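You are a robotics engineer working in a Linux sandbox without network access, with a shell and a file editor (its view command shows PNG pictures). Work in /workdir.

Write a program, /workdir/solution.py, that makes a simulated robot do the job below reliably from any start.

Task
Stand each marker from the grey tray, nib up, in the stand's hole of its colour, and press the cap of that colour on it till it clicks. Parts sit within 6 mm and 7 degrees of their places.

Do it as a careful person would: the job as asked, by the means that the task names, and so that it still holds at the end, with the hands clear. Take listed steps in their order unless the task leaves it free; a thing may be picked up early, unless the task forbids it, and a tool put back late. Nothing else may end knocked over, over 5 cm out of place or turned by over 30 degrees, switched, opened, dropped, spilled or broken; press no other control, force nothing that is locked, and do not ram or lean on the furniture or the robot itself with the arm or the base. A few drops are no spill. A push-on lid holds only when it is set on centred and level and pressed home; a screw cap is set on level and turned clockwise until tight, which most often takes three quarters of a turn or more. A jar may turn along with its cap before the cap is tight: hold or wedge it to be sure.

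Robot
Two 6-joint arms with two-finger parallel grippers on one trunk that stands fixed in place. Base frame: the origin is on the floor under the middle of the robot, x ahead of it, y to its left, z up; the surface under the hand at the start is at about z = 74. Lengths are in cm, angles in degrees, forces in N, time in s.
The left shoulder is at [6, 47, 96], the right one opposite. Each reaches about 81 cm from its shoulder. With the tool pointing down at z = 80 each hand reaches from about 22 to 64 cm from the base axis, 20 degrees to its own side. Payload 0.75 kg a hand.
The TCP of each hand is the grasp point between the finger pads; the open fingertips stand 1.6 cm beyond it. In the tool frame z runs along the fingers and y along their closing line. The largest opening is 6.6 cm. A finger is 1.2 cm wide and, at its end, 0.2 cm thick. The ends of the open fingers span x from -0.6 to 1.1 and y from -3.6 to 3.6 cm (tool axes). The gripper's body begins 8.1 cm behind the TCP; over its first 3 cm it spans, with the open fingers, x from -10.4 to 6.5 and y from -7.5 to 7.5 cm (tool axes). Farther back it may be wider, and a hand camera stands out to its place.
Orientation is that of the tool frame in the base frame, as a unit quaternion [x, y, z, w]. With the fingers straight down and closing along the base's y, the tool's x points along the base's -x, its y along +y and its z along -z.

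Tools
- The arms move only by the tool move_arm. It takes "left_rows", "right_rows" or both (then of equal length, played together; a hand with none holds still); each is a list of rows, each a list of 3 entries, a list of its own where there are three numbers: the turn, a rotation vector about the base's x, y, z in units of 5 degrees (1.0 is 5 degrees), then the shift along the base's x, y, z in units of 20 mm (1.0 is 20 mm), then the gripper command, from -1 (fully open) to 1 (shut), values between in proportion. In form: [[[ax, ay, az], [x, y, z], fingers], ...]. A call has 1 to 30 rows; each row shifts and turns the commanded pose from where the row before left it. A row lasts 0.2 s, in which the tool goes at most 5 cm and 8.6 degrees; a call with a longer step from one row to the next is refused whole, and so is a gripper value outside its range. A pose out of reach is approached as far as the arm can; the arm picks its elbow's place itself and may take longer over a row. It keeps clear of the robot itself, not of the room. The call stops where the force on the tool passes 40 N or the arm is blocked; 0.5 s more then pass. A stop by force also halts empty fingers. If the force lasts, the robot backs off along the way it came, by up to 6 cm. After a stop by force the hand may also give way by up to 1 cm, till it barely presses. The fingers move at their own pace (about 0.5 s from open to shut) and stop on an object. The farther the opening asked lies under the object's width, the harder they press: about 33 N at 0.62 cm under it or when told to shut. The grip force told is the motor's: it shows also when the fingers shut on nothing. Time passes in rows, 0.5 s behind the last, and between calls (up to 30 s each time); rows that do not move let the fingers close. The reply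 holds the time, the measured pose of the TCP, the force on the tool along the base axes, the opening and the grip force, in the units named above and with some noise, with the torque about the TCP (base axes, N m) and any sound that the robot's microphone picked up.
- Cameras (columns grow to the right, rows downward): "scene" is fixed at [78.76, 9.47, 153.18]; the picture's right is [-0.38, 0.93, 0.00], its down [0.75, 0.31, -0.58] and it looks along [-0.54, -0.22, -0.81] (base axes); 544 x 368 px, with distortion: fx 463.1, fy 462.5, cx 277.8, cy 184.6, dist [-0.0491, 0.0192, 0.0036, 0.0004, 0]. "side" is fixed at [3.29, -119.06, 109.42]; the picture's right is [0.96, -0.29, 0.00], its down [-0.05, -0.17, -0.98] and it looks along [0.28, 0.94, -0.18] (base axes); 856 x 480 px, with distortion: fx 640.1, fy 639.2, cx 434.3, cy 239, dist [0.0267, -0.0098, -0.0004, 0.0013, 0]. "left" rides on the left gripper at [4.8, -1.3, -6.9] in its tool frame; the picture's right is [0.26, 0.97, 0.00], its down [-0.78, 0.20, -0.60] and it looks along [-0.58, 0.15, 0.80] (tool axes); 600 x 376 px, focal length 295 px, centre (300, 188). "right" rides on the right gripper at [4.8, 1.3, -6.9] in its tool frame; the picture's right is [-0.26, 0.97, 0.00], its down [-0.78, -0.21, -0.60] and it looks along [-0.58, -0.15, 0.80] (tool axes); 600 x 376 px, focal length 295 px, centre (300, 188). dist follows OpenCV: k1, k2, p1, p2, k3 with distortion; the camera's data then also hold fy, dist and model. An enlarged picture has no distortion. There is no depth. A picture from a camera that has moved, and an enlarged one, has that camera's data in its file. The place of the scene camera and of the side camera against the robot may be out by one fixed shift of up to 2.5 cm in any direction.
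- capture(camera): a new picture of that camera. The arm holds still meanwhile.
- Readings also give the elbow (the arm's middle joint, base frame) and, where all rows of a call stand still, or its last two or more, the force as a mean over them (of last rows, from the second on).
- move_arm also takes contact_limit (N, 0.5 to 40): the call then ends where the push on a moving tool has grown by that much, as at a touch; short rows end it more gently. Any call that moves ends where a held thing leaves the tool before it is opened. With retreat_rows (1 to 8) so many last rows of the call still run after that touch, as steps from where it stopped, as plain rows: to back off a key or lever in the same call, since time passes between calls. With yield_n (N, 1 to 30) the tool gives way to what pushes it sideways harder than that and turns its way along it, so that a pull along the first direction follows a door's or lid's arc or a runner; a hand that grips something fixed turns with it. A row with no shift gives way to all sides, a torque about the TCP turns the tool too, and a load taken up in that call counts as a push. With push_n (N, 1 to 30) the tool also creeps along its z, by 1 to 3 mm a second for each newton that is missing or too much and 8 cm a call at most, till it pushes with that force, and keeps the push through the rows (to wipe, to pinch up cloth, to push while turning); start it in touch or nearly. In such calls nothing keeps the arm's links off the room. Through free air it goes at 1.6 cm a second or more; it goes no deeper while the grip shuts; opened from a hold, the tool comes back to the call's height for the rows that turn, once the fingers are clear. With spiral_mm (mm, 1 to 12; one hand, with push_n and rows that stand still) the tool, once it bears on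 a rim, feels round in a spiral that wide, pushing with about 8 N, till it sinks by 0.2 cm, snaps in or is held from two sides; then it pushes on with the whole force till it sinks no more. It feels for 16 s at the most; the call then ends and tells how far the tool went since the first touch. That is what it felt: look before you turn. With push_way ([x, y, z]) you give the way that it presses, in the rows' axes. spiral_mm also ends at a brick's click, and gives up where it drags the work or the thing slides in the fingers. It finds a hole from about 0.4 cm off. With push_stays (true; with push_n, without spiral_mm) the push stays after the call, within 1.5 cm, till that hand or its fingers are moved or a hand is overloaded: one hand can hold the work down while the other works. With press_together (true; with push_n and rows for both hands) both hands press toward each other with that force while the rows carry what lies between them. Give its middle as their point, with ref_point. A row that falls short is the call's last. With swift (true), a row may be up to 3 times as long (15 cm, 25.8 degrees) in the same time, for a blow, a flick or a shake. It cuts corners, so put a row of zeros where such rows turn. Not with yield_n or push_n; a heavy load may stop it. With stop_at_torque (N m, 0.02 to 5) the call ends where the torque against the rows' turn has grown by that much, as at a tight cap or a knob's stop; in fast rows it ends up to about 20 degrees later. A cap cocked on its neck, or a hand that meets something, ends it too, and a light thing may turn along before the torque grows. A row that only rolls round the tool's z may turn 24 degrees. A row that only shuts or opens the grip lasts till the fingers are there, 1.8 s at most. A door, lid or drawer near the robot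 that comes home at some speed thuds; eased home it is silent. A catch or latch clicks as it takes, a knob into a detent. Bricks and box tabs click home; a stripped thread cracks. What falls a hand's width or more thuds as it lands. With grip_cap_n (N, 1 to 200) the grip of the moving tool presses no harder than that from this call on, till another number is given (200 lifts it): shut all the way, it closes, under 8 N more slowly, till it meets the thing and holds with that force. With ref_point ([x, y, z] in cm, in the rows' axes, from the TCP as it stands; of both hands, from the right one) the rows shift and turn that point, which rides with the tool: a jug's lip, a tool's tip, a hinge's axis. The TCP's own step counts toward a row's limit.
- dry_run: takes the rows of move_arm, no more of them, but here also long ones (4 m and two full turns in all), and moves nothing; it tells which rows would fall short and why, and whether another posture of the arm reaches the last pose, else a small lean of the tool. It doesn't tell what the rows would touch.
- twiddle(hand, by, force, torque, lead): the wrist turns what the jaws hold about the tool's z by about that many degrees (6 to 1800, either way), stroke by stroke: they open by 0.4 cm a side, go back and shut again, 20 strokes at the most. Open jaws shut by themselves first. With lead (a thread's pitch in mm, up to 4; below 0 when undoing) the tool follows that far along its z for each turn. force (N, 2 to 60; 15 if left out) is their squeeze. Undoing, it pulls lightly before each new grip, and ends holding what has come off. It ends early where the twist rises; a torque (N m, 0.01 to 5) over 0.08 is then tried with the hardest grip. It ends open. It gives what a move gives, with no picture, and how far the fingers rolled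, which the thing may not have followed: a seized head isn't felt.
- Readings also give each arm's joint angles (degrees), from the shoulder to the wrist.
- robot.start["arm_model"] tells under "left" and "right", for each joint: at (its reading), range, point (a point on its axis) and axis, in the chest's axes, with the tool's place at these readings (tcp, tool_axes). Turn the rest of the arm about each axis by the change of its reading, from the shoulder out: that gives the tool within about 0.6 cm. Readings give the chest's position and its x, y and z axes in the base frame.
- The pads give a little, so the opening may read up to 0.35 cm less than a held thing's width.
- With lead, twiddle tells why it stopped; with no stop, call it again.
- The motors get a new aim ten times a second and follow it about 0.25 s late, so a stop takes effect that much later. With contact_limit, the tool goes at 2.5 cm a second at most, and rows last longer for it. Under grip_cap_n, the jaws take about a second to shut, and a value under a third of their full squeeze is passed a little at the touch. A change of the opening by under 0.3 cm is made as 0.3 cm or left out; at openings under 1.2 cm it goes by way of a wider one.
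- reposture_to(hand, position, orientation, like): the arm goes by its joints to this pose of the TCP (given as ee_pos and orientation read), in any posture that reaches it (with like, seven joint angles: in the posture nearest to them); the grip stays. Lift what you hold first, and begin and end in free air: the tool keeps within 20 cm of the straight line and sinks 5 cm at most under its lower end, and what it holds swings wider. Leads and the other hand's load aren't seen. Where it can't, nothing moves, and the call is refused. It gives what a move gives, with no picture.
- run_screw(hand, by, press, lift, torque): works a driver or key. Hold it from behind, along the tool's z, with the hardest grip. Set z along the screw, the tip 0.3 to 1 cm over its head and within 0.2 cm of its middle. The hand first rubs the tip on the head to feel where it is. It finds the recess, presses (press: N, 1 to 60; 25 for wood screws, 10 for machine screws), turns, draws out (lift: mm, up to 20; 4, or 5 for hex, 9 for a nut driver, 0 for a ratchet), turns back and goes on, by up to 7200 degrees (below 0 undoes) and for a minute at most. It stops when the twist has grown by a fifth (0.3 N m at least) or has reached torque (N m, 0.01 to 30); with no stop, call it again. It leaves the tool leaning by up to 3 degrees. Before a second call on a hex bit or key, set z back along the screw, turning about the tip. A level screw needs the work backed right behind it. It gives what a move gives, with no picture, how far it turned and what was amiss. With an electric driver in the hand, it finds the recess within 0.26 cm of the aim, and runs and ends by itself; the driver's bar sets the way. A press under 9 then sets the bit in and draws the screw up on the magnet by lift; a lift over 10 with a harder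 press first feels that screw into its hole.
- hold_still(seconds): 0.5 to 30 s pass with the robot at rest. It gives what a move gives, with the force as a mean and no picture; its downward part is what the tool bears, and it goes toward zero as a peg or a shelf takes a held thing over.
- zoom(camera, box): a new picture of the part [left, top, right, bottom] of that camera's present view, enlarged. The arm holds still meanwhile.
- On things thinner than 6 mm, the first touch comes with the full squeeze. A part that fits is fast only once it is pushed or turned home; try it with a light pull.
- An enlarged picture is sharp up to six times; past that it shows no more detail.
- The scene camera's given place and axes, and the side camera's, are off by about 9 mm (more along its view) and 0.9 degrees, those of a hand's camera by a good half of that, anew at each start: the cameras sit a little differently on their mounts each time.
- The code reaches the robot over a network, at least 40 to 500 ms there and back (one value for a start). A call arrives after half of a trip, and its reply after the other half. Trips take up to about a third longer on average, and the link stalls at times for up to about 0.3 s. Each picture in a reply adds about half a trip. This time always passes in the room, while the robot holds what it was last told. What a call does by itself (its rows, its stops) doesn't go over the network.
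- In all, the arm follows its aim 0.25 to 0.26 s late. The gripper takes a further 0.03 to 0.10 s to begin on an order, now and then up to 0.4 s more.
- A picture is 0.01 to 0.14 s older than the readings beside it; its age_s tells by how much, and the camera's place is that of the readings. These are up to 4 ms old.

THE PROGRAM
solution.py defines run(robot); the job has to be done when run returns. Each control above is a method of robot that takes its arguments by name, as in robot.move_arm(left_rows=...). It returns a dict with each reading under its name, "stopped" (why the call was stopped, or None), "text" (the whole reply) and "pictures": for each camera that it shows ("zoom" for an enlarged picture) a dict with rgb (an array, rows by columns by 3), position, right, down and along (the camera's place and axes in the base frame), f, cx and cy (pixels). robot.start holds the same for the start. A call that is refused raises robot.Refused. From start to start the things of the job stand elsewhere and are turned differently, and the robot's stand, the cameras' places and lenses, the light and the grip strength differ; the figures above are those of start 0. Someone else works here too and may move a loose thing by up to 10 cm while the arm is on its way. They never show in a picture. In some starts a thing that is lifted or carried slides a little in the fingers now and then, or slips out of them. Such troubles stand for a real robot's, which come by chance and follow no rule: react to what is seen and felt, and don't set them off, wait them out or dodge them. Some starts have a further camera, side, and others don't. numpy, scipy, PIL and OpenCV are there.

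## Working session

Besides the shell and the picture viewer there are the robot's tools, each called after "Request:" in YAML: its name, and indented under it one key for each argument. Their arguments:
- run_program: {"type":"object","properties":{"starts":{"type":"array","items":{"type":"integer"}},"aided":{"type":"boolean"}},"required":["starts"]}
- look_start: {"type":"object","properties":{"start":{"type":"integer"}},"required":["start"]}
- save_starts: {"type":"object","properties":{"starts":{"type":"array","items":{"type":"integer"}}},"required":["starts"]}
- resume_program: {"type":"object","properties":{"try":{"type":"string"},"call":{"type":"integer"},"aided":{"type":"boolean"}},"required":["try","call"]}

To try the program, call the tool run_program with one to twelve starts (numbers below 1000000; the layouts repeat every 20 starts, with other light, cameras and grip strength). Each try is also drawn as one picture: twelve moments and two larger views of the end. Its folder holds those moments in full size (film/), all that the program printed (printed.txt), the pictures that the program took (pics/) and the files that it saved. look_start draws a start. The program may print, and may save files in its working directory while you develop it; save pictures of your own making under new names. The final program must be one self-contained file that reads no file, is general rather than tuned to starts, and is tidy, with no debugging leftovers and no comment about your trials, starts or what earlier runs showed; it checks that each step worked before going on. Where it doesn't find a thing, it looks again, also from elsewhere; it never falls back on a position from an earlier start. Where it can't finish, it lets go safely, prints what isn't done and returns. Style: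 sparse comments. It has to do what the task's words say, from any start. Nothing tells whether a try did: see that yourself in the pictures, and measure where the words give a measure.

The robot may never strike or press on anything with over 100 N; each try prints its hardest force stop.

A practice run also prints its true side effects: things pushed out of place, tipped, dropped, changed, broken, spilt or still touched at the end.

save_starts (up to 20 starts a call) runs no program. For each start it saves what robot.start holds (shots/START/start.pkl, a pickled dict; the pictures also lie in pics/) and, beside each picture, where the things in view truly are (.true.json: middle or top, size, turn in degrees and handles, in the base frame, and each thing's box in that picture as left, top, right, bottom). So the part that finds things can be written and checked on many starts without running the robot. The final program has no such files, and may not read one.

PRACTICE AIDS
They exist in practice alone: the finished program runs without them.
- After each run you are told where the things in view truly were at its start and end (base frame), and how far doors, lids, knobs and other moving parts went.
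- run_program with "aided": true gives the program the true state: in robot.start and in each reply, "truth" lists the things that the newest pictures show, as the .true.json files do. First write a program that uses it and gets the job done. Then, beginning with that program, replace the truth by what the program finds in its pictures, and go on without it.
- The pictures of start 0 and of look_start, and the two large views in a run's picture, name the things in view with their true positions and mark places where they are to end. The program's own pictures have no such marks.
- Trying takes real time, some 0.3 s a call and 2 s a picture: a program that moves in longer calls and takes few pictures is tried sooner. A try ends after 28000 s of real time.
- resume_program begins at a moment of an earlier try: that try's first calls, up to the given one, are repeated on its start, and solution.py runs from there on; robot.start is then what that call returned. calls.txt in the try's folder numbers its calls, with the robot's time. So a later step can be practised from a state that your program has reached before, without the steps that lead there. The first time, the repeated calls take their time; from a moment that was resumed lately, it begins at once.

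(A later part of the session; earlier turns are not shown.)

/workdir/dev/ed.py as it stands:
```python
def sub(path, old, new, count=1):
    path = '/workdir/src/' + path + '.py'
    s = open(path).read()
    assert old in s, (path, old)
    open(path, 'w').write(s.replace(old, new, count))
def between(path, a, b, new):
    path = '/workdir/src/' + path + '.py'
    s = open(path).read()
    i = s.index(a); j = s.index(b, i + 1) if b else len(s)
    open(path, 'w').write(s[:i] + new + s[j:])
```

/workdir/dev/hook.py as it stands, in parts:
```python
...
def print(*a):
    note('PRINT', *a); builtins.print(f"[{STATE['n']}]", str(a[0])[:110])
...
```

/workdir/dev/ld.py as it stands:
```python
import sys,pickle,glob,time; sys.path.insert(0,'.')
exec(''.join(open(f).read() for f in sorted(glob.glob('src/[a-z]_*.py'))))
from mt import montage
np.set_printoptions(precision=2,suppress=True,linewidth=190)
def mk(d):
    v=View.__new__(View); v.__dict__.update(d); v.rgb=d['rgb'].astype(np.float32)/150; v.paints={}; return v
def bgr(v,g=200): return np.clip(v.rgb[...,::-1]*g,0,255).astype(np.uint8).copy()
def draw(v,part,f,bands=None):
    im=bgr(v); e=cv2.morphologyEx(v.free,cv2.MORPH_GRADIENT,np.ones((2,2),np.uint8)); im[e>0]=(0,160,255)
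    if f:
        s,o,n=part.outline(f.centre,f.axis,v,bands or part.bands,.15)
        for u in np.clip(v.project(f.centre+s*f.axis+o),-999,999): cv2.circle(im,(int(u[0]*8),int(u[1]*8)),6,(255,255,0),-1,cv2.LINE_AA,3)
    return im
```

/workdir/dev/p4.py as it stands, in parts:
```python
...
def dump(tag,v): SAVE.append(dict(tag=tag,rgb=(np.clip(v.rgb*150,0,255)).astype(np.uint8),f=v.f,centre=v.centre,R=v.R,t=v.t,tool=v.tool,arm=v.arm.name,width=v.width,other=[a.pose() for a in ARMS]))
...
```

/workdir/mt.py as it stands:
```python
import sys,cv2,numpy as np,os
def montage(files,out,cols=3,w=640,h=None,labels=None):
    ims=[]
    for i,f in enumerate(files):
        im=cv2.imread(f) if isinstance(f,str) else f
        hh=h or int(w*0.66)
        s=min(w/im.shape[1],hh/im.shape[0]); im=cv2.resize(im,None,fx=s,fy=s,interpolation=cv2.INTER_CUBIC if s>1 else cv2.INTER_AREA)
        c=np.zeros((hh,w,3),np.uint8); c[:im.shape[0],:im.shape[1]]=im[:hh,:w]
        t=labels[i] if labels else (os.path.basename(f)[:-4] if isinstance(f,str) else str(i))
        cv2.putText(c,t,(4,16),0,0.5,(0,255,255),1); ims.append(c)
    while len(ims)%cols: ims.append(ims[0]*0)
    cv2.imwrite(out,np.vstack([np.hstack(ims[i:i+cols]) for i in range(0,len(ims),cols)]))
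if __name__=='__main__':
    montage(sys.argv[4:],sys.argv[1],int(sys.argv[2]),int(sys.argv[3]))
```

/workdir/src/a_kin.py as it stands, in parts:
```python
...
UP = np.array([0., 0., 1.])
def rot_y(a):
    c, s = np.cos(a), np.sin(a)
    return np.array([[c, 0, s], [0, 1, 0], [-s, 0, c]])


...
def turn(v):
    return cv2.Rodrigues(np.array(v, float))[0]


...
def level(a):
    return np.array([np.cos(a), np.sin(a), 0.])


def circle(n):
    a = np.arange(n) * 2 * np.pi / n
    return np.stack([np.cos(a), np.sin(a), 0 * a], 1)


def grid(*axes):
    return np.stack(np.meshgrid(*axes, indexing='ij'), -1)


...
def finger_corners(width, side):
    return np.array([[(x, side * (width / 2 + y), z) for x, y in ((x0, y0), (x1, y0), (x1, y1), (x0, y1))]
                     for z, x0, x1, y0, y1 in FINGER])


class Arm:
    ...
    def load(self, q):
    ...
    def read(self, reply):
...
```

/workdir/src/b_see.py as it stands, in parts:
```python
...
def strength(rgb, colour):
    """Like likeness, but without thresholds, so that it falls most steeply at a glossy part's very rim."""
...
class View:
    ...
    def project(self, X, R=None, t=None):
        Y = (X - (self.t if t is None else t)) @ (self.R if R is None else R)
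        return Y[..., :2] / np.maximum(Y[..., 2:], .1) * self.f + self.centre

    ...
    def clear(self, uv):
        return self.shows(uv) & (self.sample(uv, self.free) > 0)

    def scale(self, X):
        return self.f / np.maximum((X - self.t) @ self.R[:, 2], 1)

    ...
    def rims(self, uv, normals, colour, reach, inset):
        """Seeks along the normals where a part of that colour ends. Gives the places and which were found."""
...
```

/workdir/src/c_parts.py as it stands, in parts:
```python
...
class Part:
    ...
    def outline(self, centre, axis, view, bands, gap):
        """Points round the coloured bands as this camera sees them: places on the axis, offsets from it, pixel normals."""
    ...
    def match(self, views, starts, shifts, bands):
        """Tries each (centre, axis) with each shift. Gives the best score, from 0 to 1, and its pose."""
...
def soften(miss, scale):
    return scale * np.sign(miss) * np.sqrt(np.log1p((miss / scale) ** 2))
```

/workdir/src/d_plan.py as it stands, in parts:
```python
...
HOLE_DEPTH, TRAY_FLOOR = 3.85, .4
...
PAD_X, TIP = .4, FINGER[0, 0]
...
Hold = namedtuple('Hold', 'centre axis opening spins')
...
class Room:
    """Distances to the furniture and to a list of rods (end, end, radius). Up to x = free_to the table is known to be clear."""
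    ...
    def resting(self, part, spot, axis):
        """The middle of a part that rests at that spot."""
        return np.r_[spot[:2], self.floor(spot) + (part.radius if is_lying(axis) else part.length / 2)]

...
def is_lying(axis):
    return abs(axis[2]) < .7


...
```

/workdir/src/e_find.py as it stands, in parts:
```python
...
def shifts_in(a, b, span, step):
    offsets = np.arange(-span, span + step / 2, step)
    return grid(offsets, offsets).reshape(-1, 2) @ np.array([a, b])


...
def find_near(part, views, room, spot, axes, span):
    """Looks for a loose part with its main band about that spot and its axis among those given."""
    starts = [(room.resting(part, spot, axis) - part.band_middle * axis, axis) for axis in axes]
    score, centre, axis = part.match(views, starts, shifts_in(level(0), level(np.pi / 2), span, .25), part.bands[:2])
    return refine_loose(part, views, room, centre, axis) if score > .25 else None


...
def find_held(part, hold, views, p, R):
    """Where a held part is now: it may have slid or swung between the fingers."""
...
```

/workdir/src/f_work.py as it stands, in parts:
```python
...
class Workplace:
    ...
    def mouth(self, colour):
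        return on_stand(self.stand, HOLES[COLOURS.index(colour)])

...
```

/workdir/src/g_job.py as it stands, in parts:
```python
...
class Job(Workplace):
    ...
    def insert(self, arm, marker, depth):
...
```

View /workdir/view/a.png

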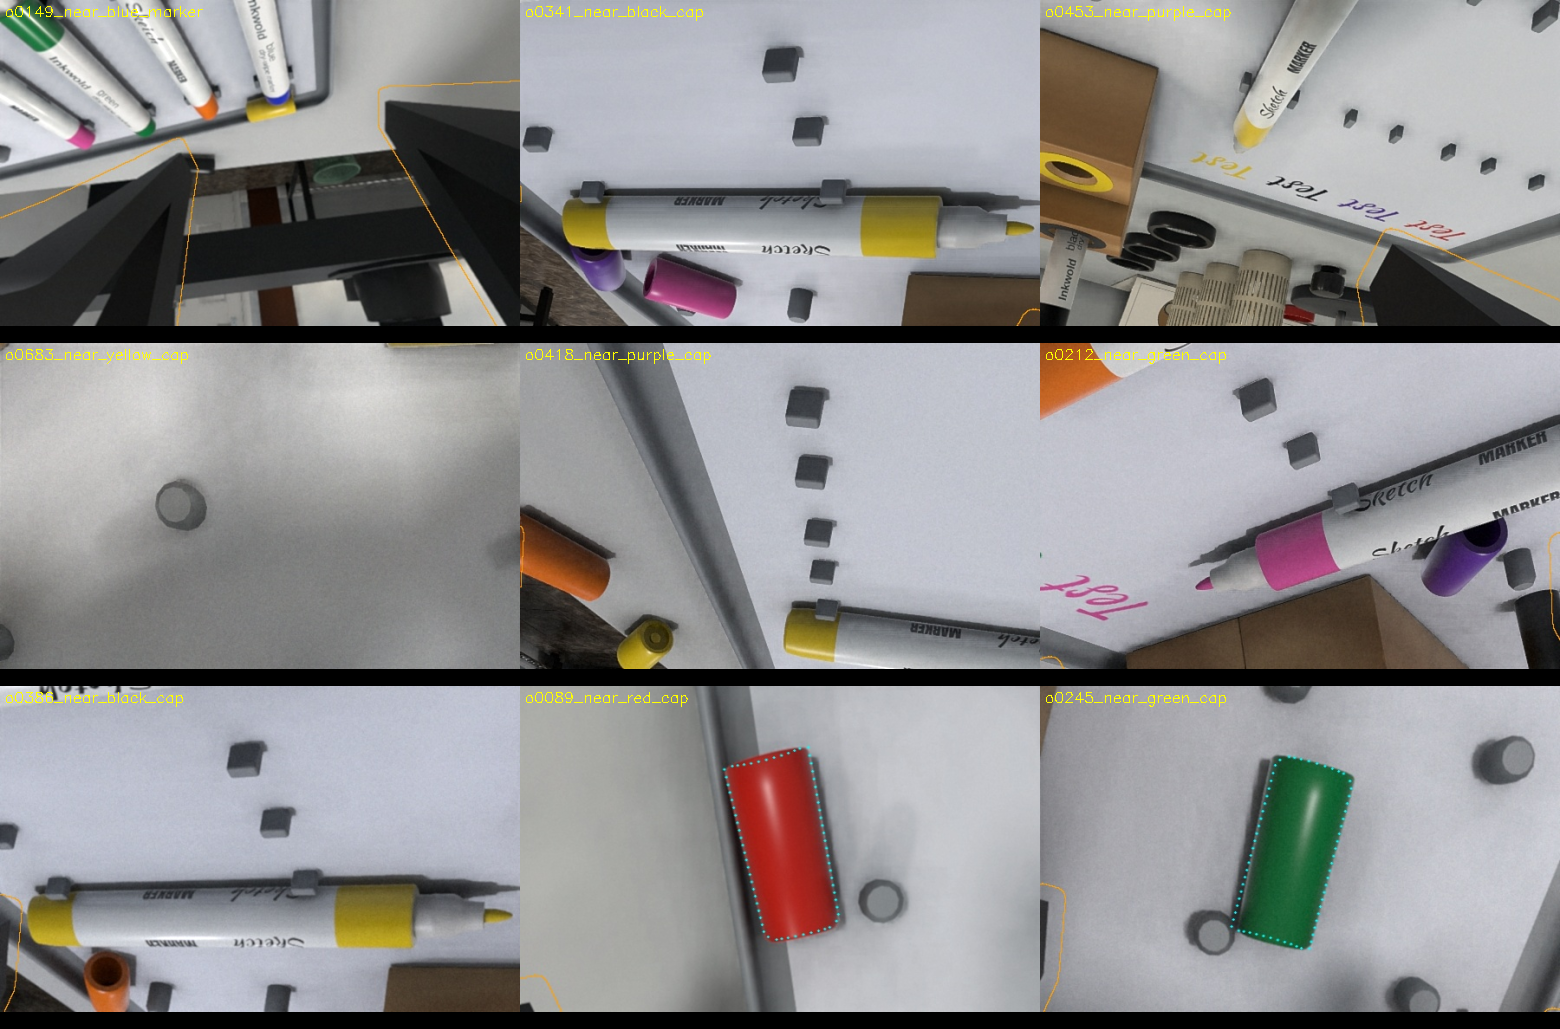

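```bash
cd /workdir && cat > dev/dir1.py <<'EOF'
exec(open('dev/ld.py').read())
import os
def cases(pat):
    for f in sorted(glob.glob(pat)):
        tag,kind,col,vs,args,t=pickle.load(open(f,'rb')); stand,spot,axes,span=args
        part=Part(kind,col); views=[mk(v) for v in vs]; room=Room(stand,[])
        fit=find_near(part,views,room,spot,axes,span)
        if fit and fit.quality>.5 and is_lying(fit.axis): yield f,part,views,room,fit,t
if __name__=='__main__':
  D=[]
  for f,part,views,room,fit,t in cases('runs/0[01][09]_*/v*_near_*_cap.pkl'):
    c=fit.axis@level(rad(t['yaw'])); 
    h=room.resting(part,fit.centre,fit.axis)[2]
    prior=lambda c,a: soften(np.r_[(c[2]-h)/.08,a[2:]/.02],8)
    q=[part.fit(views,fit.centre,w*fit.axis,prior,(.2,.12)).quality for w in(1,-1)]
    D.append((f,fit,c,q))
  pickle.dump([(f,tuple(fit),c,q) for f,fit,c,q in D],open('dev/dir.pkl','wb'))
  print(len(D)); print(np.sort([np.sign(c)*(q[0]-q[1]) for f,fit,c,q in D if abs(c)>.9]))
  print([(f[5:-4],round(c,2),np.round(q,2)) for f,fit,c,q in D if c<.9])
EOF
python3 dev/dir1.py
```

```text
131
[-0.07 -0.07 -0.06  0.04  0.04  0.05  0.07  0.13  0.15  0.15  0.15  0.15  0.16  0.17  0.17  0.18  0.18  0.18  0.18  0.19  0.19  0.19  0.2   0.2   0.2   0.2   0.2   0.2   0.2   0.21  0.21
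  0.21  0.21  0.22  0.23  0.23  0.23  0.23  0.24  0.24  0.25  0.25  0.25  0.25  0.25  0.25  0.26  0.26  0.26  0.27  0.27  0.27  0.27  0.27  0.27  0.28  0.28  0.29  0.29  0.3   0.3   0.3
  0.31  0.31  0.31  0.31  0.32  0.33  0.33  0.33  0.34  0.34  0.34  0.34  0.35  0.35  0.35  0.35  0.36  0.37  0.41]
[('009_start0/v0217_near_green_cap', np.float64(0.06), array([0.95, 0.63])), ('009_start0/v0231_near_green_cap', np.float64(0.26), array([0.92, 0.62])), ('009_start0/v0247_near_green_cap', np.float64(0.06), array([0.91, 0.63])), ('009_start0/v0281_near_green_cap', np.float64(0.11), array([0.95, 0.69])), ('009_start0/v0284_near_green_cap', np.float64(0.1), array([0.78, 0.62])), ('009_start0/v0322_near_green_cap', np.float64(0.04), array([0.85, 0.64])), ('009_start0/v0336_near_green_cap', np.float64(0.05), array([0.92, 0.68])), ('009_start0/v0370_near_green_cap', np.float64(0.04), array([0.86, 0.65])), ('009_start0/v0386_near_green_cap', np.float64(0.05), array([0.87, 0.67])), ('009_start0/v0402_near_green_cap', np.float64(0.05), array([0.87, 0.66])), ('009_start0/v0417_near_green_cap', np.float64(0.05), array([0.91, 0.68])), ('009_start0/v0450_near_green_cap', np.float64(0.08), array([0.94, 0.71])), ('009_start0/v0453_near_green_cap', np.float64(0.08), array([0.82, 0.62])), ('009_start0/v0472_near_green_cap', np.float64(0.04), array([0.81, 0.63])), ('009_start0/v0489_near_green_cap', np.float64(0.02), array([0.82, 0.66])), ('009_start0/v0507_near_green_cap', np.float64(0.0), array([0.85, 0.65])), ('009_start0/v0541_near_green_cap', np.float64(0.01), array([0.94, 0.72])), ('009_start0/v0544_near_green_cap', np.float64(0.02), array([0.83, 0.64])), ('009_start0/v0564_near_green_cap', np.float64(0.02), array([0.88, 0.63])), ('009_start0/v0578_near_green_cap', np.float64(0.02), array([0.92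, 0.68])), ('009_start0/v0593_near_green_cap', np.float64(0.02), array([0.95, 0.68])), ('009_start0/v0710_near_purple_cap', np.float64(0.83), array([0.77, 0.62])), ('009_start0/v0713_near_purple_cap', np.float64(0.82), array([0.9 , 0.65])), ('009_start0/v0818_near_orange_cap', np.float64(0.78), array([0.79, 0.57])), ('009_start1/v0540_near_orange_cap', np.float64(0.03), array([0.81, 0.65])), ('009_start1/v0608_near_yellow_cap', np.float64(0.56), array([0.92, 0.56])), ('010_start10/v0121_near_red_cap', np.float64(0.04), array([0.62, 0.62])), ('010_start10/v0421_near_purple_cap', np.float64(0.69), array([0.73, 0.47])), ('010_start10/v0424_near_purple_cap', np.float64(0.69), array([0.67, 0.47])), ('010_start10/v0473_near_pink_cap', np.float64(0.1), array([0.78, 0.52])), ('010_start10/v0486_near_purple_cap', np.float64(-0.02), array([0.85, 0.63])), ('010_start10/v0540_near_pink_cap', np.float64(0.02), array([0.97, 0.65])), ('010_start10/v0648_near_yellow_cap', np.float64(0.07), array([0.72, 0.7 ])), ('010_start2/v0482_near_pink_cap', np.float64(0.78), array([0.91, 0.68])), ('010_start2/v0704_near_yellow_cap', np.float64(-0.01), array([0.92, 0.7 ])), ('010_start3/v0098_near_red_cap', np.float64(0.05), array([0.95, 0.66])), ('010_start3/v0277_near_green_cap', np.float64(0.09), array([0.74, 0.57])), ('010_start7/v0238_near_green_cap', np.float64(0.18), array([0.88, 0.62])), ('010_start7/v0241_near_green_cap', np.float64(0.18), array([0.81, 0.54])), ('010_start7/v0305_near_black_cap', np.float64(0.09), array([0.95, 0.57])), ('010_start7/v0371_near_purple_cap', np.float64(0.03), array([0.94, 0.68])), ('010_start7/v0376_near_purple_cap', np.float64(0.01), array([0.85, 0.63])), ('010_start7/v0378_near_purple_cap', np.float64(-0.0), array([0.83, 0.72])), ('010_start7/v0442_near_pink_cap',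 np.float64(0.16), array([0.93, 0.63])), ('010_start7/v0505_near_orange_cap', np.float64(0.14), array([0.9 , 0.72])), ('010_start7/v0507_near_orange_cap', np.float64(0.19), array([0.86, 0.55])), ('010_start8/v0381_near_pink_cap', np.float64(0.06), array([0.88, 0.63])), ('010_start8/v0454_near_orange_cap', np.float64(0.16), array([0.93, 0.67])), ('010_start9/v0239_near_green_cap', np.float64(-1.0), array([0.61, 0.56])), ('010_start9/v0245_near_green_cap', np.float64(-1.0), array([0.62, 0.56])), ('010_start9/v0264_near_green_cap', np.float64(-1.0), array([0.72, 0.65])), ('010_start9/v0332_near_green_cap', np.float64(0.14), array([0.77, 0.57])), ('010_start9/v0334_near_green_cap', np.float64(0.14), array([0.92, 0.69]))]
```

```bash
cd /workdir && cat > dev/dir2.py <<'EOF'
exec(open('dev/dir1.py').read().split("if __name__")[0])
ims=[]
for n in sys.argv[1:]:
  for f,part,views,room,fit,t in cases('runs/'+n+'*'):
    v=views[0]; c=np.int32(v.project(fit.centre)); im=bgr(v,260)
    s,o,nn=part.outline(fit.centre,fit.axis,v,part.bands,.12); uv=v.project(fit.centre+s*fit.axis+o); sc=v.scale(fit.centre)
    px,good=v.rims(uv,nn,part.colour,.2*sc,.14*sc)
    st=cv2.cvtColor(np.uint8(np.clip(strength(v.rgb.astype(np.float32),part.colour),0,1)*255),cv2.COLOR_GRAY2BGR)
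    for u in px[good]: cv2.circle(st,(int(u[0]*8),int(u[1]*8)),8,(0,0,255),-1,cv2.LINE_AA,3)
    crop=lambda x: cv2.resize(cv2.getRectSubPix(x,(260,260),tuple(map(float,c))),(390,390))
    ims.append(np.vstack([crop(im),crop(st)]))
cv2.imwrite('view/a.png',np.hstack(ims))
EOF
python3 dev/dir2.py 010_start9/v0245 010_start9/v0264 010_start10/v0121 010_start10/v0648
```

```text
(no output)
```

View /workdir/view/a.png

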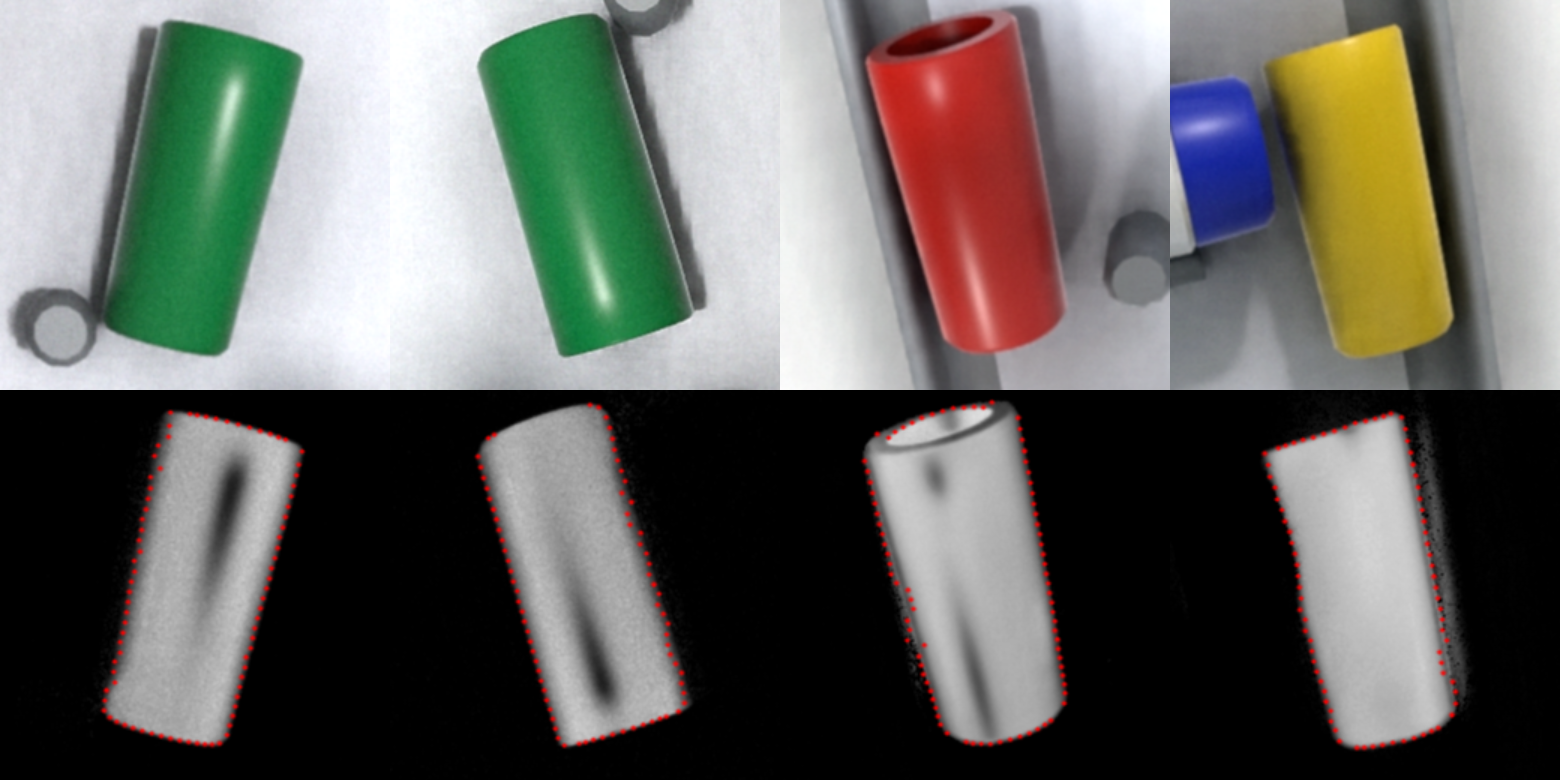

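```bash
cd /workdir && cat > dev/dir3.py <<'EOF'
exec(open('dev/ld.py').read())
out=[]
for f in sorted(glob.glob('runs/0[01][09]_*/v*_held_*_cap.pkl')):
    tag,kind,col,vs,(hold,p,R),t=pickle.load(open(f,'rb')); part=Part(kind,col); views=[mk(v) for v in vs]; hold=Hold(*hold)
    a=find_held(part,hold,views,p,R); b=find_held(part,hold._replace(axis=-hold.axis),views,p,R)
    out.append((a.quality-b.quality,f[5:-4],a.quality,t['tilt']))
out.sort(); print(np.array([o[0] for o in out])); print([(round(o[0],2),o[1],round(o[2],2),o[3]) for o in out[:12]])
EOF
python3 dev/dir3.py | sed 's/np.float64//g'
```

```text
[-0.22 -0.13 -0.13 -0.08 -0.07 -0.06 -0.04 -0.04 -0.04 -0.04 -0.03 -0.03 -0.03 -0.02 -0.01 -0.01 -0.01  0.01  0.01  0.02  0.03  0.03  0.04  0.04  0.04  0.04  0.05  0.05  0.06  0.06  0.06
  0.06  0.06  0.06  0.07  0.09  0.09  0.09  0.09  0.1   0.11  0.11  0.11  0.12  0.12  0.13  0.13  0.13  0.14  0.15  0.15  0.16  0.16  0.16  0.17  0.18  0.18  0.19  0.19  0.19  0.19  0.2
  0.2   0.2   0.21  0.21  0.21  0.22  0.22  0.22  0.23  0.23  0.24  0.25  0.26  0.26  0.26  0.26  0.27  0.27  0.27  0.28  0.28  0.28  0.29  0.29  0.29  0.29  0.3   0.3   0.3   0.31  0.34
  0.35]
[((-0.22), '010_start7/v0258_held_green_cap', (0.31), 2), ((-0.13), '010_start8/v0330_held_purple_cap', (0.55), 2), ((-0.13), '010_start3/v0237_held_green_cap', (0.6), 1), ((-0.08), '010_start3/v0231_held_green_cap', (0.67), 4), ((-0.07), '010_start2/v0367_held_black_cap', (0.68), 2), ((-0.06), '010_start8/v0340_held_purple_cap', (0.61), 3), ((-0.04), '010_start3/v0352_held_black_cap', (0.75), 1), ((-0.04), '010_start10/v0296_held_green_cap', (0.69), 1), ((-0.04), '010_start7/v0604_held_yellow_cap', (0.54), 0), ((-0.04), '010_start3/v0619_held_yellow_cap', (0.69), 2), ((-0.03), '009_start1/v0353_held_black_cap',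 (0.75), 1), ((-0.03), '010_start9/v0284_held_green_cap', (0.6), 179)]
```

```bash
cd /workdir && awk -F'[][ ]' '($2>=292 && $2<=345) || ($2>=619 && $2<=668)' runs/010_start2/log.txt | grep -v "survey [a-z]* [mc]" | cut -c1-190; echo; awk -F'[][ ]' '($2>=238 && $2<=246)' runs/010_start3/log.txt | cut -c1-190; grep -h "> survey (" runs/010*/log.txt
```

```text
[292 656s] move_arm left   F [-11.4   8.6  -2.1] w 2.59
[293 657s] move_arm left   F [11.3 -8.9  1.2] w 6.59
[294 657s] near black marker q 0.83 c [46.92 11.89 75.18] yaw -0 tilt 89.8 | err [ 0.42 -0.11 -0.02] tyaw -90.0 ttilt 90 
[294 657s] > take black marker left cost 0.9 gap 0.52 open 2.68 c [1.12 0.   1.09] tilt 10 q [-38.  61.  48.  -6.  79. -36.]
[296 661s] move_arm left   F [ 8.4 -7.  -2.4] w 2.7
[298 665s] move_arm left   F [-11.3   8.1  -0.9] w 2.7
[299 666s] move_arm left   F [-11.2   8.1  -0.5] w 2.7
[300 668s] move_arm left   F [-7.9  5.9 -0.8] w 2.7
[301 669s] settle 3 [ 0.26 -0.21  0.43] 0.97
[303 672s] move_arm left   F [-11.7   8.8  -1.1] w 2.7
[303 672s] ! take the fingers missed the black marker
[303 672s] PRINT the fingers missed the black marker
[303 672s] > survey 
[304 675s] move_arm left   F [  7.5 -11.8   1.8] w 2.7
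[308 681s] move_arm left   F [14.1 -6.9  2.8] w 2.7
[315 697s] move_arm right   F [-19.  -11.   -6.6] w 2.55
[319 703s] move_arm right   F [12.2  4.8  1.2] w 2.55
[322 716s] move_arm left   F [-15.4  11.8  -1.2] w 2.7
[323 718s] move_arm left   F [ 9.6 -6.2  0.8] w 6.59
[324 718s] near black marker q 0.83 c [46.94 11.91 75.18] yaw -0 tilt 89.7 | err [ 0.44 -0.09 -0.02] tyaw -90.0 ttilt 90 
[324 718s] > take black marker left cost 0.8 gap 0.52 open 2.68 c [1.12 0.   1.09] tilt 10 q [-38.  61.  48.  -6.  79. -36.]
[326 722s] move_arm left   F [-7.8  7.2 -1.5] w 2.7
[329 727s] move_arm left   F [-12.7  10.5  -0.1] w 1.48
[329 727s] < take 1.48
[330 730s] move_arm left   F [ 15.2 -11.3  -1.9] w 1.48
[331 735s] move_arm left   F [ 16.1 -11.3  -5.3] w 1.48
[335 746s] held black marker q 0.72 c [57.32  0.85 87.87] yaw -27 tilt 0.3 | err [ 0.52 -0.05 -0.03] tyaw -146.0 ttilt 0 slid [-0.09 -0.06 -0.18] [ 0.05  0.37 -0.29]
[340 754s] settle 4 [-0.04 -0.02  0.01] 0.39
[340 754s] < bring [57.48  0.57 80.98] high 0.01
[341 756s] < bring [57.48  0.57 79.28] high 0.02
[342 758s] < bring [57.48  0.57 76.83] high 0.09
[342 758s] > let_go 1.48 [56.98  1.29 83.88] [ -37.   55.   79. -152.   38.  160.]
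[619 1390s] move_arm left   F [ 19.4 -18.   -3.1] w 2.48
[620 1392s] move_arm left   F [ 7.5 -6.4  0.4] w 6.59
[621 1392s] near yellow marker q 0.71 c [47.54  7.3  75.09] yaw -0 tilt 90.1 | err [ 0.44 -0.1  -0.01] tyaw -90.0 ttilt 90 
[621 1392s] > take yellow marker left cost 0.9 gap 0.49 open 2.54 c [0.4  0.   0.95] tilt 0 q [-43.  61.  46.  -0.  72. -43.]
[623 1396s] move_arm left   F [ 15.6 -15.8  -3.2] w 2.59
[624 1397s] move_arm left   F [ 7.  -6.8 -2.4] w 2.59
[625 1398s] move_arm left   F [ 11.  -10.9  -1.9] w 2.59
[628 1403s] move_arm left   F [-8.9  7.7 -0.2] w 2.59
[630 1406s] settle 7 [ 0.05  0.09 -0.06] 0.13
[631 1408s] move_arm left   F [10.9 -9.3 -0.9] w 2.59
[634 1412s] move_arm left   F [-11.   11.2   1.6] w 2.59
[635 1413s] move_arm left   F [-6.9  6.1  0.4] w 2.59
[636 1415s] move_arm left   F [ 15.4 -13.8  -1.7] w 2.59
[636 1415s] ! take the fingers missed the yellow marker
[636 1415s] PRINT the fingers missed the yellow marker
[636 1415s] > survey 
[637 1419s] move_arm left   F [-11.7  21.2  -4.6] w 2.59
[639 1422s] move_arm left   F [-8.1  7.5 -5.7] w 2.59
[648 1442s] move_arm right   F [9.9 5.4 3.4] w 2.44
[657 1461s] near yellow marker q 0.74 c [47.51  7.34 75.11] yaw -0 tilt 90.1 | err [ 0.41 -0.06  0.01] tyaw -90.0 ttilt 90 
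[657 1461s] > take yellow marker left cost 0.9 gap 0.51 open 2.54 c [0.4  0.   0.95] tilt 0 q [-43.  61.  47.  -0.  72. -43.]
[658 1462s] move_arm left   F [10.9 -9.5 -0.1] w 2.59
[659 1465s] move_arm left   F [-11.6  10.8   0.9] w 2.59
[661 1468s] move_arm left   F [ 7.  -6.5 -2.8] w 2.59
[663 1471s] < take 1.33
[664 1474s] move_arm left   F [ 14.1 -13.9  -2.9] w 1.33
[665 1478s] move_arm left   F [ 11.1 -14.3  -6.1] w 1.33

[239 602s] move_arm left   F [  5.2 -10.3  -1.7] w 1.44
[240 603s] move_arm left   F [ 4.9 -9.7  1.3] w 1.44
[242 606s] move_arm left   F [  4.5 -10.4  -0.2] w 1.44
[245 611s] settle 7 [-0.04  0.07 -0.01] 1.26
[245 611s] < bring [ 50.49 -15.94  88.74] high -0.01
[245 611s] ! bring a pose is out of reach
[245 611s] PRINT a pose is out of reach
[246 612s] > put_down green cap
[45 148s] > survey (16, array([49.58,  3.23, 74.56,  0.22]), 0.55)
[45 139s] > survey (16, array([55.15, -6.62, 74.4 , -0.  ]), 0.24)
[47 156s] > survey (17, array([49.83, -8.32, 74.57, -0.22]), 0.49)
[45 150s] > survey (17, array([50.05,  8.91, 74.21,  0.  ]), 0.35)
[47 158s] > survey (17, array([50.18, -6.86, 74.45, -0.01]), 0.44)
[45 136s] > survey (16, array([45.02, -1.84, 74.63, -0.  ]), 0.32)
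```

```bash
cd /workdir && python3 -c "
import pickle
s=pickle.load(open('shots/0/start.pkl','rb'))
for n in('left','right'): print(n,[j['range'] for j in s['arm_model'][n]['joints']] if 'joints' in s['arm_model'][n] else s['arm_model'][n])
"; awk -F'[][ ]' '($2>=205 && $2<=238)' runs/010_start3/log.txt | grep -v "   F \[" | cut -c1-200; grep -h "let_go" runs/010*/log.txt | sed 's/.*\] \[//; s/\]//' | awk '{print $5}' | sort -n | tr '\n' ' '
```

```text
left {'at': [53.4, 23.06, 0.0, 68.14, -0.06, 89.76, 53.11], 'range': [[-175.0, 175.0], [-104.0, 70.0], [0.0, 0.0], [2.0, 178.0], [-175.0, 175.0], [-105.0, 126.0], [-175.0, 175.0]], 'point': [[6.0, 47.0, -4.8], [6.0, 47.0, 0.0], [6.0, 47.0, 0.0], [16.27, 33.17, 25.27], [28.19, 17.11, 24.85], [34.15, 9.09, 24.64], [34.06, 9.23, 14.17]], 'axis': [[0.0, 0.0, -1.0], [0.8028, 0.5962, 0.0], [0.0, 0.0, 0.0], [0.8028, 0.5962, 0.0], [-0.5961, 0.8027, 0.021], [0.8029, 0.5962, 0.0011], [0.0092, -0.0141, 0.9999]], 'slides': [False, False, False, False, False, False, False], 'tcp': [33.98, 9.37, 4.67], 'tool_axes': [[-1.0, 0.0042, 0.0084], [0.0044, 0.9999, 0.0141], [-0.0084, 0.0141, -0.9999]]}
right {'at': [27.17, 11.85, 0.0, 86.95, -0.06, 82.09, 26.92], 'range': [[-175.0, 175.0], [-104.0, 70.0], [0.0, 0.0], [2.0, 178.0], [-175.0, 175.0], [-105.0, 126.0], [-175.0, 175.0]], 'point': [[6.0, -47.0, -4.81], [6.0, -47.0, 0.0], [6.0, -47.0, 0.0], [16.66, -41.53, 28.14], [34.25, -32.5, 25.08], [43.04, -27.99, 23.55], [42.9, -28.07, 13.08]], 'axis': [[0.0, 0.0, 1.0], [-0.4566, 0.8896, 0.0], [0.0, 0.0, 0.0], [-0.4566, 0.8896, 0.0], [0.8792, 0.4513, -0.1529], [-0.4568, 0.8896, -0.001], [-0.0133, -0.0079, -0.9999]], 'slides': [False, False, False, False, False, False, False], 'tcp': [42.78, -28.15, 3.58], 'tool_axes': [[-0.9999, -0.0036, 0.0125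], [-0.0037, 1.0, -0.0079], [-0.0125, -0.0079, -0.9999]]}
[206 534s] near green cap q 0.83 c [34.91 20.78 74.8 ] yaw -173 tilt 90.8 | err [ 0.61 -0.52 -0.  ] tyaw -173.0 ttilt 91 
[209 545s] near green cap q 0.92 c [34.82 20.63 74.83] yaw -174 tilt 89.4 | err [ 0.52 -0.67  0.03] tyaw -173.0 ttilt 91 
[209 545s] > take green cap left cost 0.5 gap 0.39 open 2.68 c [0.4  0.   1.04] tilt 20 q [-52.  27. 121.  39.  26.  87.]
[216 558s] < take 1.47
[222 576s] held green cap q 0.80 c [ 50.52 -16.    91.98] yaw -57 tilt 2.0 | err [ 0.12 -0.7   0.28] tyaw 151.0 ttilt 2 slid [ 0.09 -0.04  0.01] [-0.29  2.33  0.83]
[222 576s] standing green marker q 0.70 c [ 50.69 -15.79  82.25] yaw 33 tilt 4.4 | err [ 0.49 -0.69 -0.15] tyaw -85.0 ttilt 0 off [ 0.15  0.05 -0.33]
[229 589s] settle 6 [ 0.01 -0.02 -0.02] 1.58
[229 589s] < bring [ 51.08 -15.54  88.4 ] high -0.02
[231 589s] held green cap q 0.66 c [ 51.19 -15.49  90.11] yaw 57 tilt 2.9 | err [ 0.19 -0.69  0.21] tyaw 152.0 ttilt 4 slid [-0.04  0.01  0.01] [-0.12 -0.81  0.43]
[231 589s] standing green marker q 0.62 c [ 50.49 -15.93  82.57] yaw -46 tilt 0.1 | err [ 0.19 -0.73  0.17] tyaw -86.0 ttilt 0 off [-0.05 -0.08 -0.  ]
[235 596s] < bring [ 50.49 -15.94  88.74] high -0.01
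[237 596s] held green cap q 0.60 c [ 50.32 -15.84  90.46] yaw 151 tilt 7.4 | err [ 0.02 -0.64  0.16] tyaw 152.0 ttilt 1 slid [ 0.02 -0.   -0.14] [ 0.02 -6.71  0.44]
[237 596s] standing green marker q 0.66 c [ 50.48 -15.93  82.57] yaw -54 tilt 0.1 | err [ 0.18 -0.73  0.17] tyaw -86.0 ttilt 0 off [-0.05 -0.09  0.  ]
16. 21. 23. 23. 25. 26. 27. 27. 30. 31. 31. 32. 32. 33. 33. 33. 34. 34. 35. 35. 37. 37. 37. 37. 38. 38. 38. 38. 39. 40. 40. 41. 41. 41. 41. 42. 42. 42. 42. 42. 42. 43. 43. 43. 44. 44. 45. 45. 45. 46. 46. 46. 46. 47. 47. 47. 47. 48. 48. 48. 49. 49. 50. 50. 50. 50. 51. 51. 52. 52. 52. 53. 53. 54. 54. 55. 55. 56. 58. 58. 58. 58. 59. 60. 61. 62. 65. 68. 69. 69. 70. 74. 75. 78. 
```

```bash
cd /workdir/runs && python3 ../mt.py ../view/a.png 2 800 010_start3/o0222_stand_green_marker.jpg 010_start3/o0237_held_green_cap.jpg 010_start7/o0258_held_green_cap.jpg 010_start8/o0330_held_purple_cap.jpg 010_start2/o0367_held_black_cap.jpg 010_start7/o0604_held_yellow_cap.jpg; python3 - <<'EOF'
import cv2,numpy as np
im=cv2.imread('/workdir/view/a.png'); h=im.shape[0]//3
cv2.imwrite('/workdir/view/a.png',np.vstack([im[i*h:i*h+252] for i in range(3)]))
EOF
```

```text
(no output)
```

View /workdir/view/a.png

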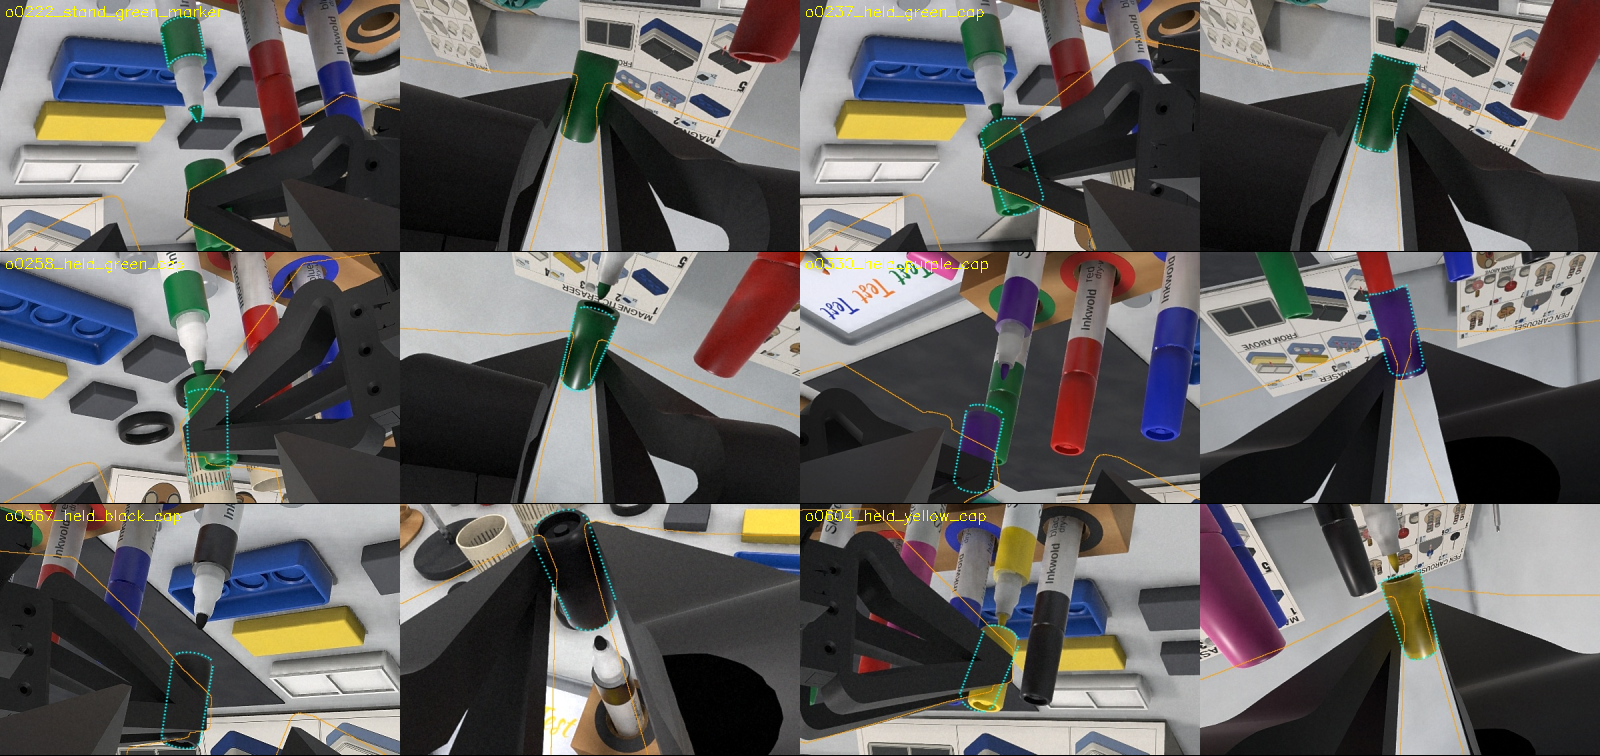

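```bash
cd /workdir && python3 - <<'EOF'
import sys; sys.path.insert(0,'/workdir/dev')
from ed import *
between('e_find', 'def find_held', None, '''def find_held(part, hold, views, p, R):
    """Where a held part is now: as expected, unless the pictures show clearly that it has slid or swung."""
    centre, axis, pad, closing = p + R @ hold.centre, R @ hold.axis, p + R @ [PAD_X, 0, 1], R[:, 1]
    starts = [(pad + M @ (centre - pad), M @ axis) for M in (turn(closing * a) for a in rad(np.arange(-24, 25, 3)))]
    _, start, way = part.match(views, starts, shifts_in(axis, np.cross(axis, closing), 1.2, .2), part.bands[:2])

    def firm(c, a):
        return np.r_[(c - p) @ closing / .08, a @ closing / .02, (c - centre) / .15, (a - axis) / .015]

    def loose(c, a):
        return np.r_[firm(c, a)[:2], soften((c - centre) / .3, 1), soften((a - axis) / .05, 1)]
    return likelier(part.fit(views, centre, axis, firm), max(part.fit(views, c, a, loose) for c, a in ((start, way), (centre, axis))))


def find_standing(part, views, mouth, centre):
    """Fits a part that is expected upright about there, over the mouth of its hole."""
    bands = part.bands[::2]
    shifts = grid(*[np.arange(-.8, 1, .2)] * 2, np.arange(-.4, 2.5, .2)).reshape(-1, 3)
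    _, start, _ = part.match(views, [(centre, UP)], shifts, bands)

    def loose(c, a):
        foot = c + a * (mouth[2] - 1.5 - c[2]) / a[2]
        return np.r_[(foot - mouth)[:2] / .12, a[:2] / .06, soften((c - centre)[2:] / .12, 2)]

    def firm(c, a):
        return np.r_[loose(c, a)[:2], a[:2] / .012, (c - centre)[2:] / .12]
    return likelier(part.fit(views, centre, UP, firm, bands=bands), part.fit(views, start, UP, loose, bands=bands))


def likelier(expected, other):
    return other if other.quality > expected.quality + .12 else expected
''')
EOF
cat > dev/held1.py <<'EOF'
exec(open('dev/ld.py').read())
import os
L=[]
def likelier(e,o): L.append((e,o)); return o if o.quality>e.quality+.12 else e
rng=np.random.default_rng(0); rows=[]
for f in sorted(glob.glob(sys.argv[1]+'/v*_held_*_cap.pkl')):
    tag,kind,col,vs,(hold,p,R),t=pickle.load(open(f,'rb')); part=Part(kind,col); views=[mk(v) for v in vs]; hold=Hold(*hold)
    if t['tilt']>90: continue
    _,_,_,_,(mouth,goal),tm=pickle.load(open(f.replace('held','standing').replace('_cap','_marker'),'rb')); m=Part('marker',col)
    goal=mouth+UP*(m.length/2-HOLE_DEPTH)
    L.clear(); a=find_held(part,hold,views,p,R); b=find_standing(m,views,mouth,goal)
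    tilt=lambda f:deg(np.arccos(f.axis[2]))
    rel=np.array(t['centre'])-tm['centre']
    err=(a.centre-a.axis*1.6)-(b.centre+b.axis*6)-(rel-7.6*UP)
    M=rot_y(rng.uniform(-.2,.2)); sh=np.array([rng.uniform(-.7,.7),0,rng.uniform(-.5,.5)])
    c=find_held(part,hold._replace(centre=hold.centre+sh,axis=M@hold.axis),views,p,R)
    d=(c.centre-c.axis*1.6)-(a.centre-a.axis*1.6)
    rows.append((f[5:-8],norm(err[:2]),abs(tilt(a)-t['tilt']),abs(tilt(b)-tm['tilt']),a.quality,L[0][1].quality-L[0][0].quality,b.quality,L[1][1].quality-L[1][0].quality,norm(d[:2]),abs(d[2]),t['tilt']))
X=np.array([r[1:] for r in rows]); print('n',len(X),'cols: relerr tiltcap tiltmark qcap dqcap qmark dqmark slidxy slidz')
print(np.percentile(X,[0,10,50,90,97,100],axis=0)[:,:9])
for r in rows:
    if r[1]>.3 and r[-1]<2 or r[2]>3 or r[3]>2 or r[8]>.3: print(r[0],np.array(r[1:]))
EOF
python3 dev/held1.py 'runs/0[01][09]_*'
```

```text
n 91 cols: relerr tiltcap tiltmark qcap dqcap qmark dqmark slidxy slidz
[[ 0.    0.    0.04  0.26 -0.07  0.39 -0.27  0.    0.  ]
 [ 0.04  0.15  0.11  0.61 -0.03  0.62 -0.01  0.01  0.  ]
 [ 0.11  0.5   0.37  0.77  0.01  0.7   0.    0.04  0.03]
 [ 0.2   1.83  0.73  0.87  0.05  0.78  0.04  0.13  0.08]
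 [ 0.25  2.24  0.88  0.88  0.12  0.81  0.05  0.22  0.17]
 [ 0.28 12.78  1.2   0.9   0.19  0.82  0.08  0.45  0.39]]
010_start3/v0453_held_purple [ 0.06  0.37  0.28  0.53 -0.07  0.82  0.    0.45  0.14  1.  ]
010_start3/v0459_held_purple [ 0.21 12.78  0.26  0.5  -0.03  0.78 -0.01  0.44  0.03 14.  ]
```

```bash
cd /workdir && awk -F'[][ ]' '($2>=437 && $2<=475)' runs/010_start3/log.txt | grep -v "   F \[" | cut -c1-210;  cd runs; python3 -c "
import cv2,numpy as np
ims=[cv2.imread('010_start3/'+f) for f in ('o0453_held_purple_cap.jpg','o0459_held_purple_cap.jpg')]
cv2.imwrite('../view/a.png',np.vstack(ims))"
```

```text
[440 1094s] near purple cap q 0.85 c [ 45.91 -25.44  75.28] yaw -27 tilt 89.9 | err [ 0.11 -0.64  0.18] tyaw -29.0 ttilt 91 
[443 1105s] near purple cap q 0.79 c [ 46.   -25.57  75.16] yaw -27 tilt 90.6 | err [ 0.2  -0.77  0.06] tyaw -29.0 ttilt 91 
[443 1105s] > take purple cap right cost 0.4 gap 0.37 open 2.56 c [0.4  0.   1.03] tilt 10 q [24. 42. 87. 10. 59. 45.]
[447 1114s] < take 1.32
[453 1131s] held purple cap q 0.44 c [ 46.93 -10.19  91.69] yaw 16 tilt 15.5 | err [ 0.13 -0.79  0.29] tyaw -164.0 ttilt 1 slid [-0.18 -0.03 -0.1 ] [ 0.02 15.15 -0.13]
[453 1131s] standing purple marker q 0.82 c [ 47.12 -10.14  81.69] yaw -25 tilt 0.5 | err [ 0.22 -0.74  0.19] tyaw -128.0 ttilt 0 off [ 0.05  0.03 -0.03]
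[455 1137s] < bring [ 47.18 -10.17  88.59] high -0.04
[456 1139s] < bring [ 47.16 -10.16  87.01] high 0.76
[457 1141s] < bring [ 47.18 -10.17  89.19] high -0.54
[459 1141s] held purple cap q 0.53 c [ 47.42 -10.38  90.19] yaw -166 tilt 10.4 | err [ 0.32 -0.78  0.29] tyaw -164.0 ttilt 14 slid [ 0.04 -0.02  0.26] [ -0.04 -11.34  -0.12]
[459 1141s] standing purple marker q 0.77 c [ 47.05 -10.17  81.7 ] yaw 10 tilt 0.3 | err [ 0.25 -0.77  0.2 ] tyaw -132.0 ttilt 0 off [-0.02  0.01 -0.02]
[462 1148s] < bring [ 47.09 -10.16  88.6 ] high 0.00
[463 1151s] < bring [ 47.08 -10.16  87.02] high 0.00
[464 1153s] < bring [ 47.08 -10.16  86.02] high 0.22
[467 1157s] move_arm right  {'heard': 'snap'} F [-3.4 -5.1  9.2] w 1.32
[468 1159s] > let_go 1.32 [ 45.81 -10.27  88.06] [  57.   37.  113. -132.   62.  158.]
[472 1163s] standing purple cap q 0.75 c [ 47.28 -10.1   87.61] yaw 3 tilt 0.8 | err [ 0.38 -0.8   0.21] tyaw -164.0 ttilt 0 off [0.21 0.07 0.01]
```

View /workdir/view/a.png

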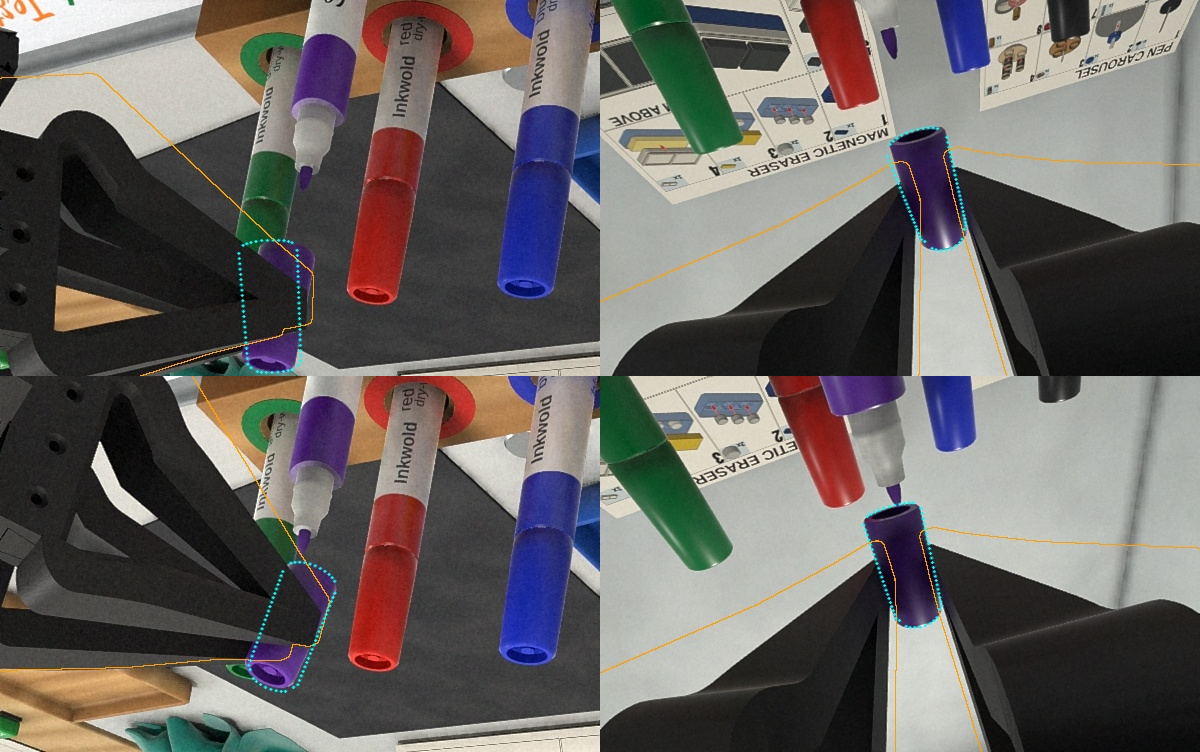

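```bash
cd /workdir && cat > dev/fm.py <<'EOF'
exec(open('dev/ld.py').read())
ims=[]
for n in sys.argv[1:]:
    f=glob.glob('runs/'+n+'_held*pkl')[0]
    tag,kind,col,vs,(hold,p,R),t=pickle.load(open(f,'rb')); views=[mk(v) for v in vs]
    for v in views:
        K=2; im=cv2.resize(np.uint8(np.clip(v.rgb[...,::-1],0,1)**.5*255),None,fx=K,fy=K,interpolation=cv2.INTER_CUBIC)
        for side in(1,-1):
            C=v.project(p+finger_corners(views[1].width,side)[:4]@R.T)*K+.5*(K-1)
            for k,c in enumerate([(0,0,255),(0,255,0),(255,0,0),(0,255,255)]):
                cv2.polylines(im,[np.int32(C[:3 if v is views[1] else 4,k])],False,c,1,cv2.LINE_AA)
        c=v.project(p)*K; ims.append(cv2.getRectSubPix(im,(520,440),(float(c[0]),float(c[1]))))
n=len(ims)//2
cv2.imwrite('view/a.png',np.vstack([np.hstack(ims[0::2]),np.hstack(ims[1::2])]))
EOF
python3 dev/fm.py 010_start3/v0237 010_start7/v0258 010_start7/v0604
```

```text
(no output)
```

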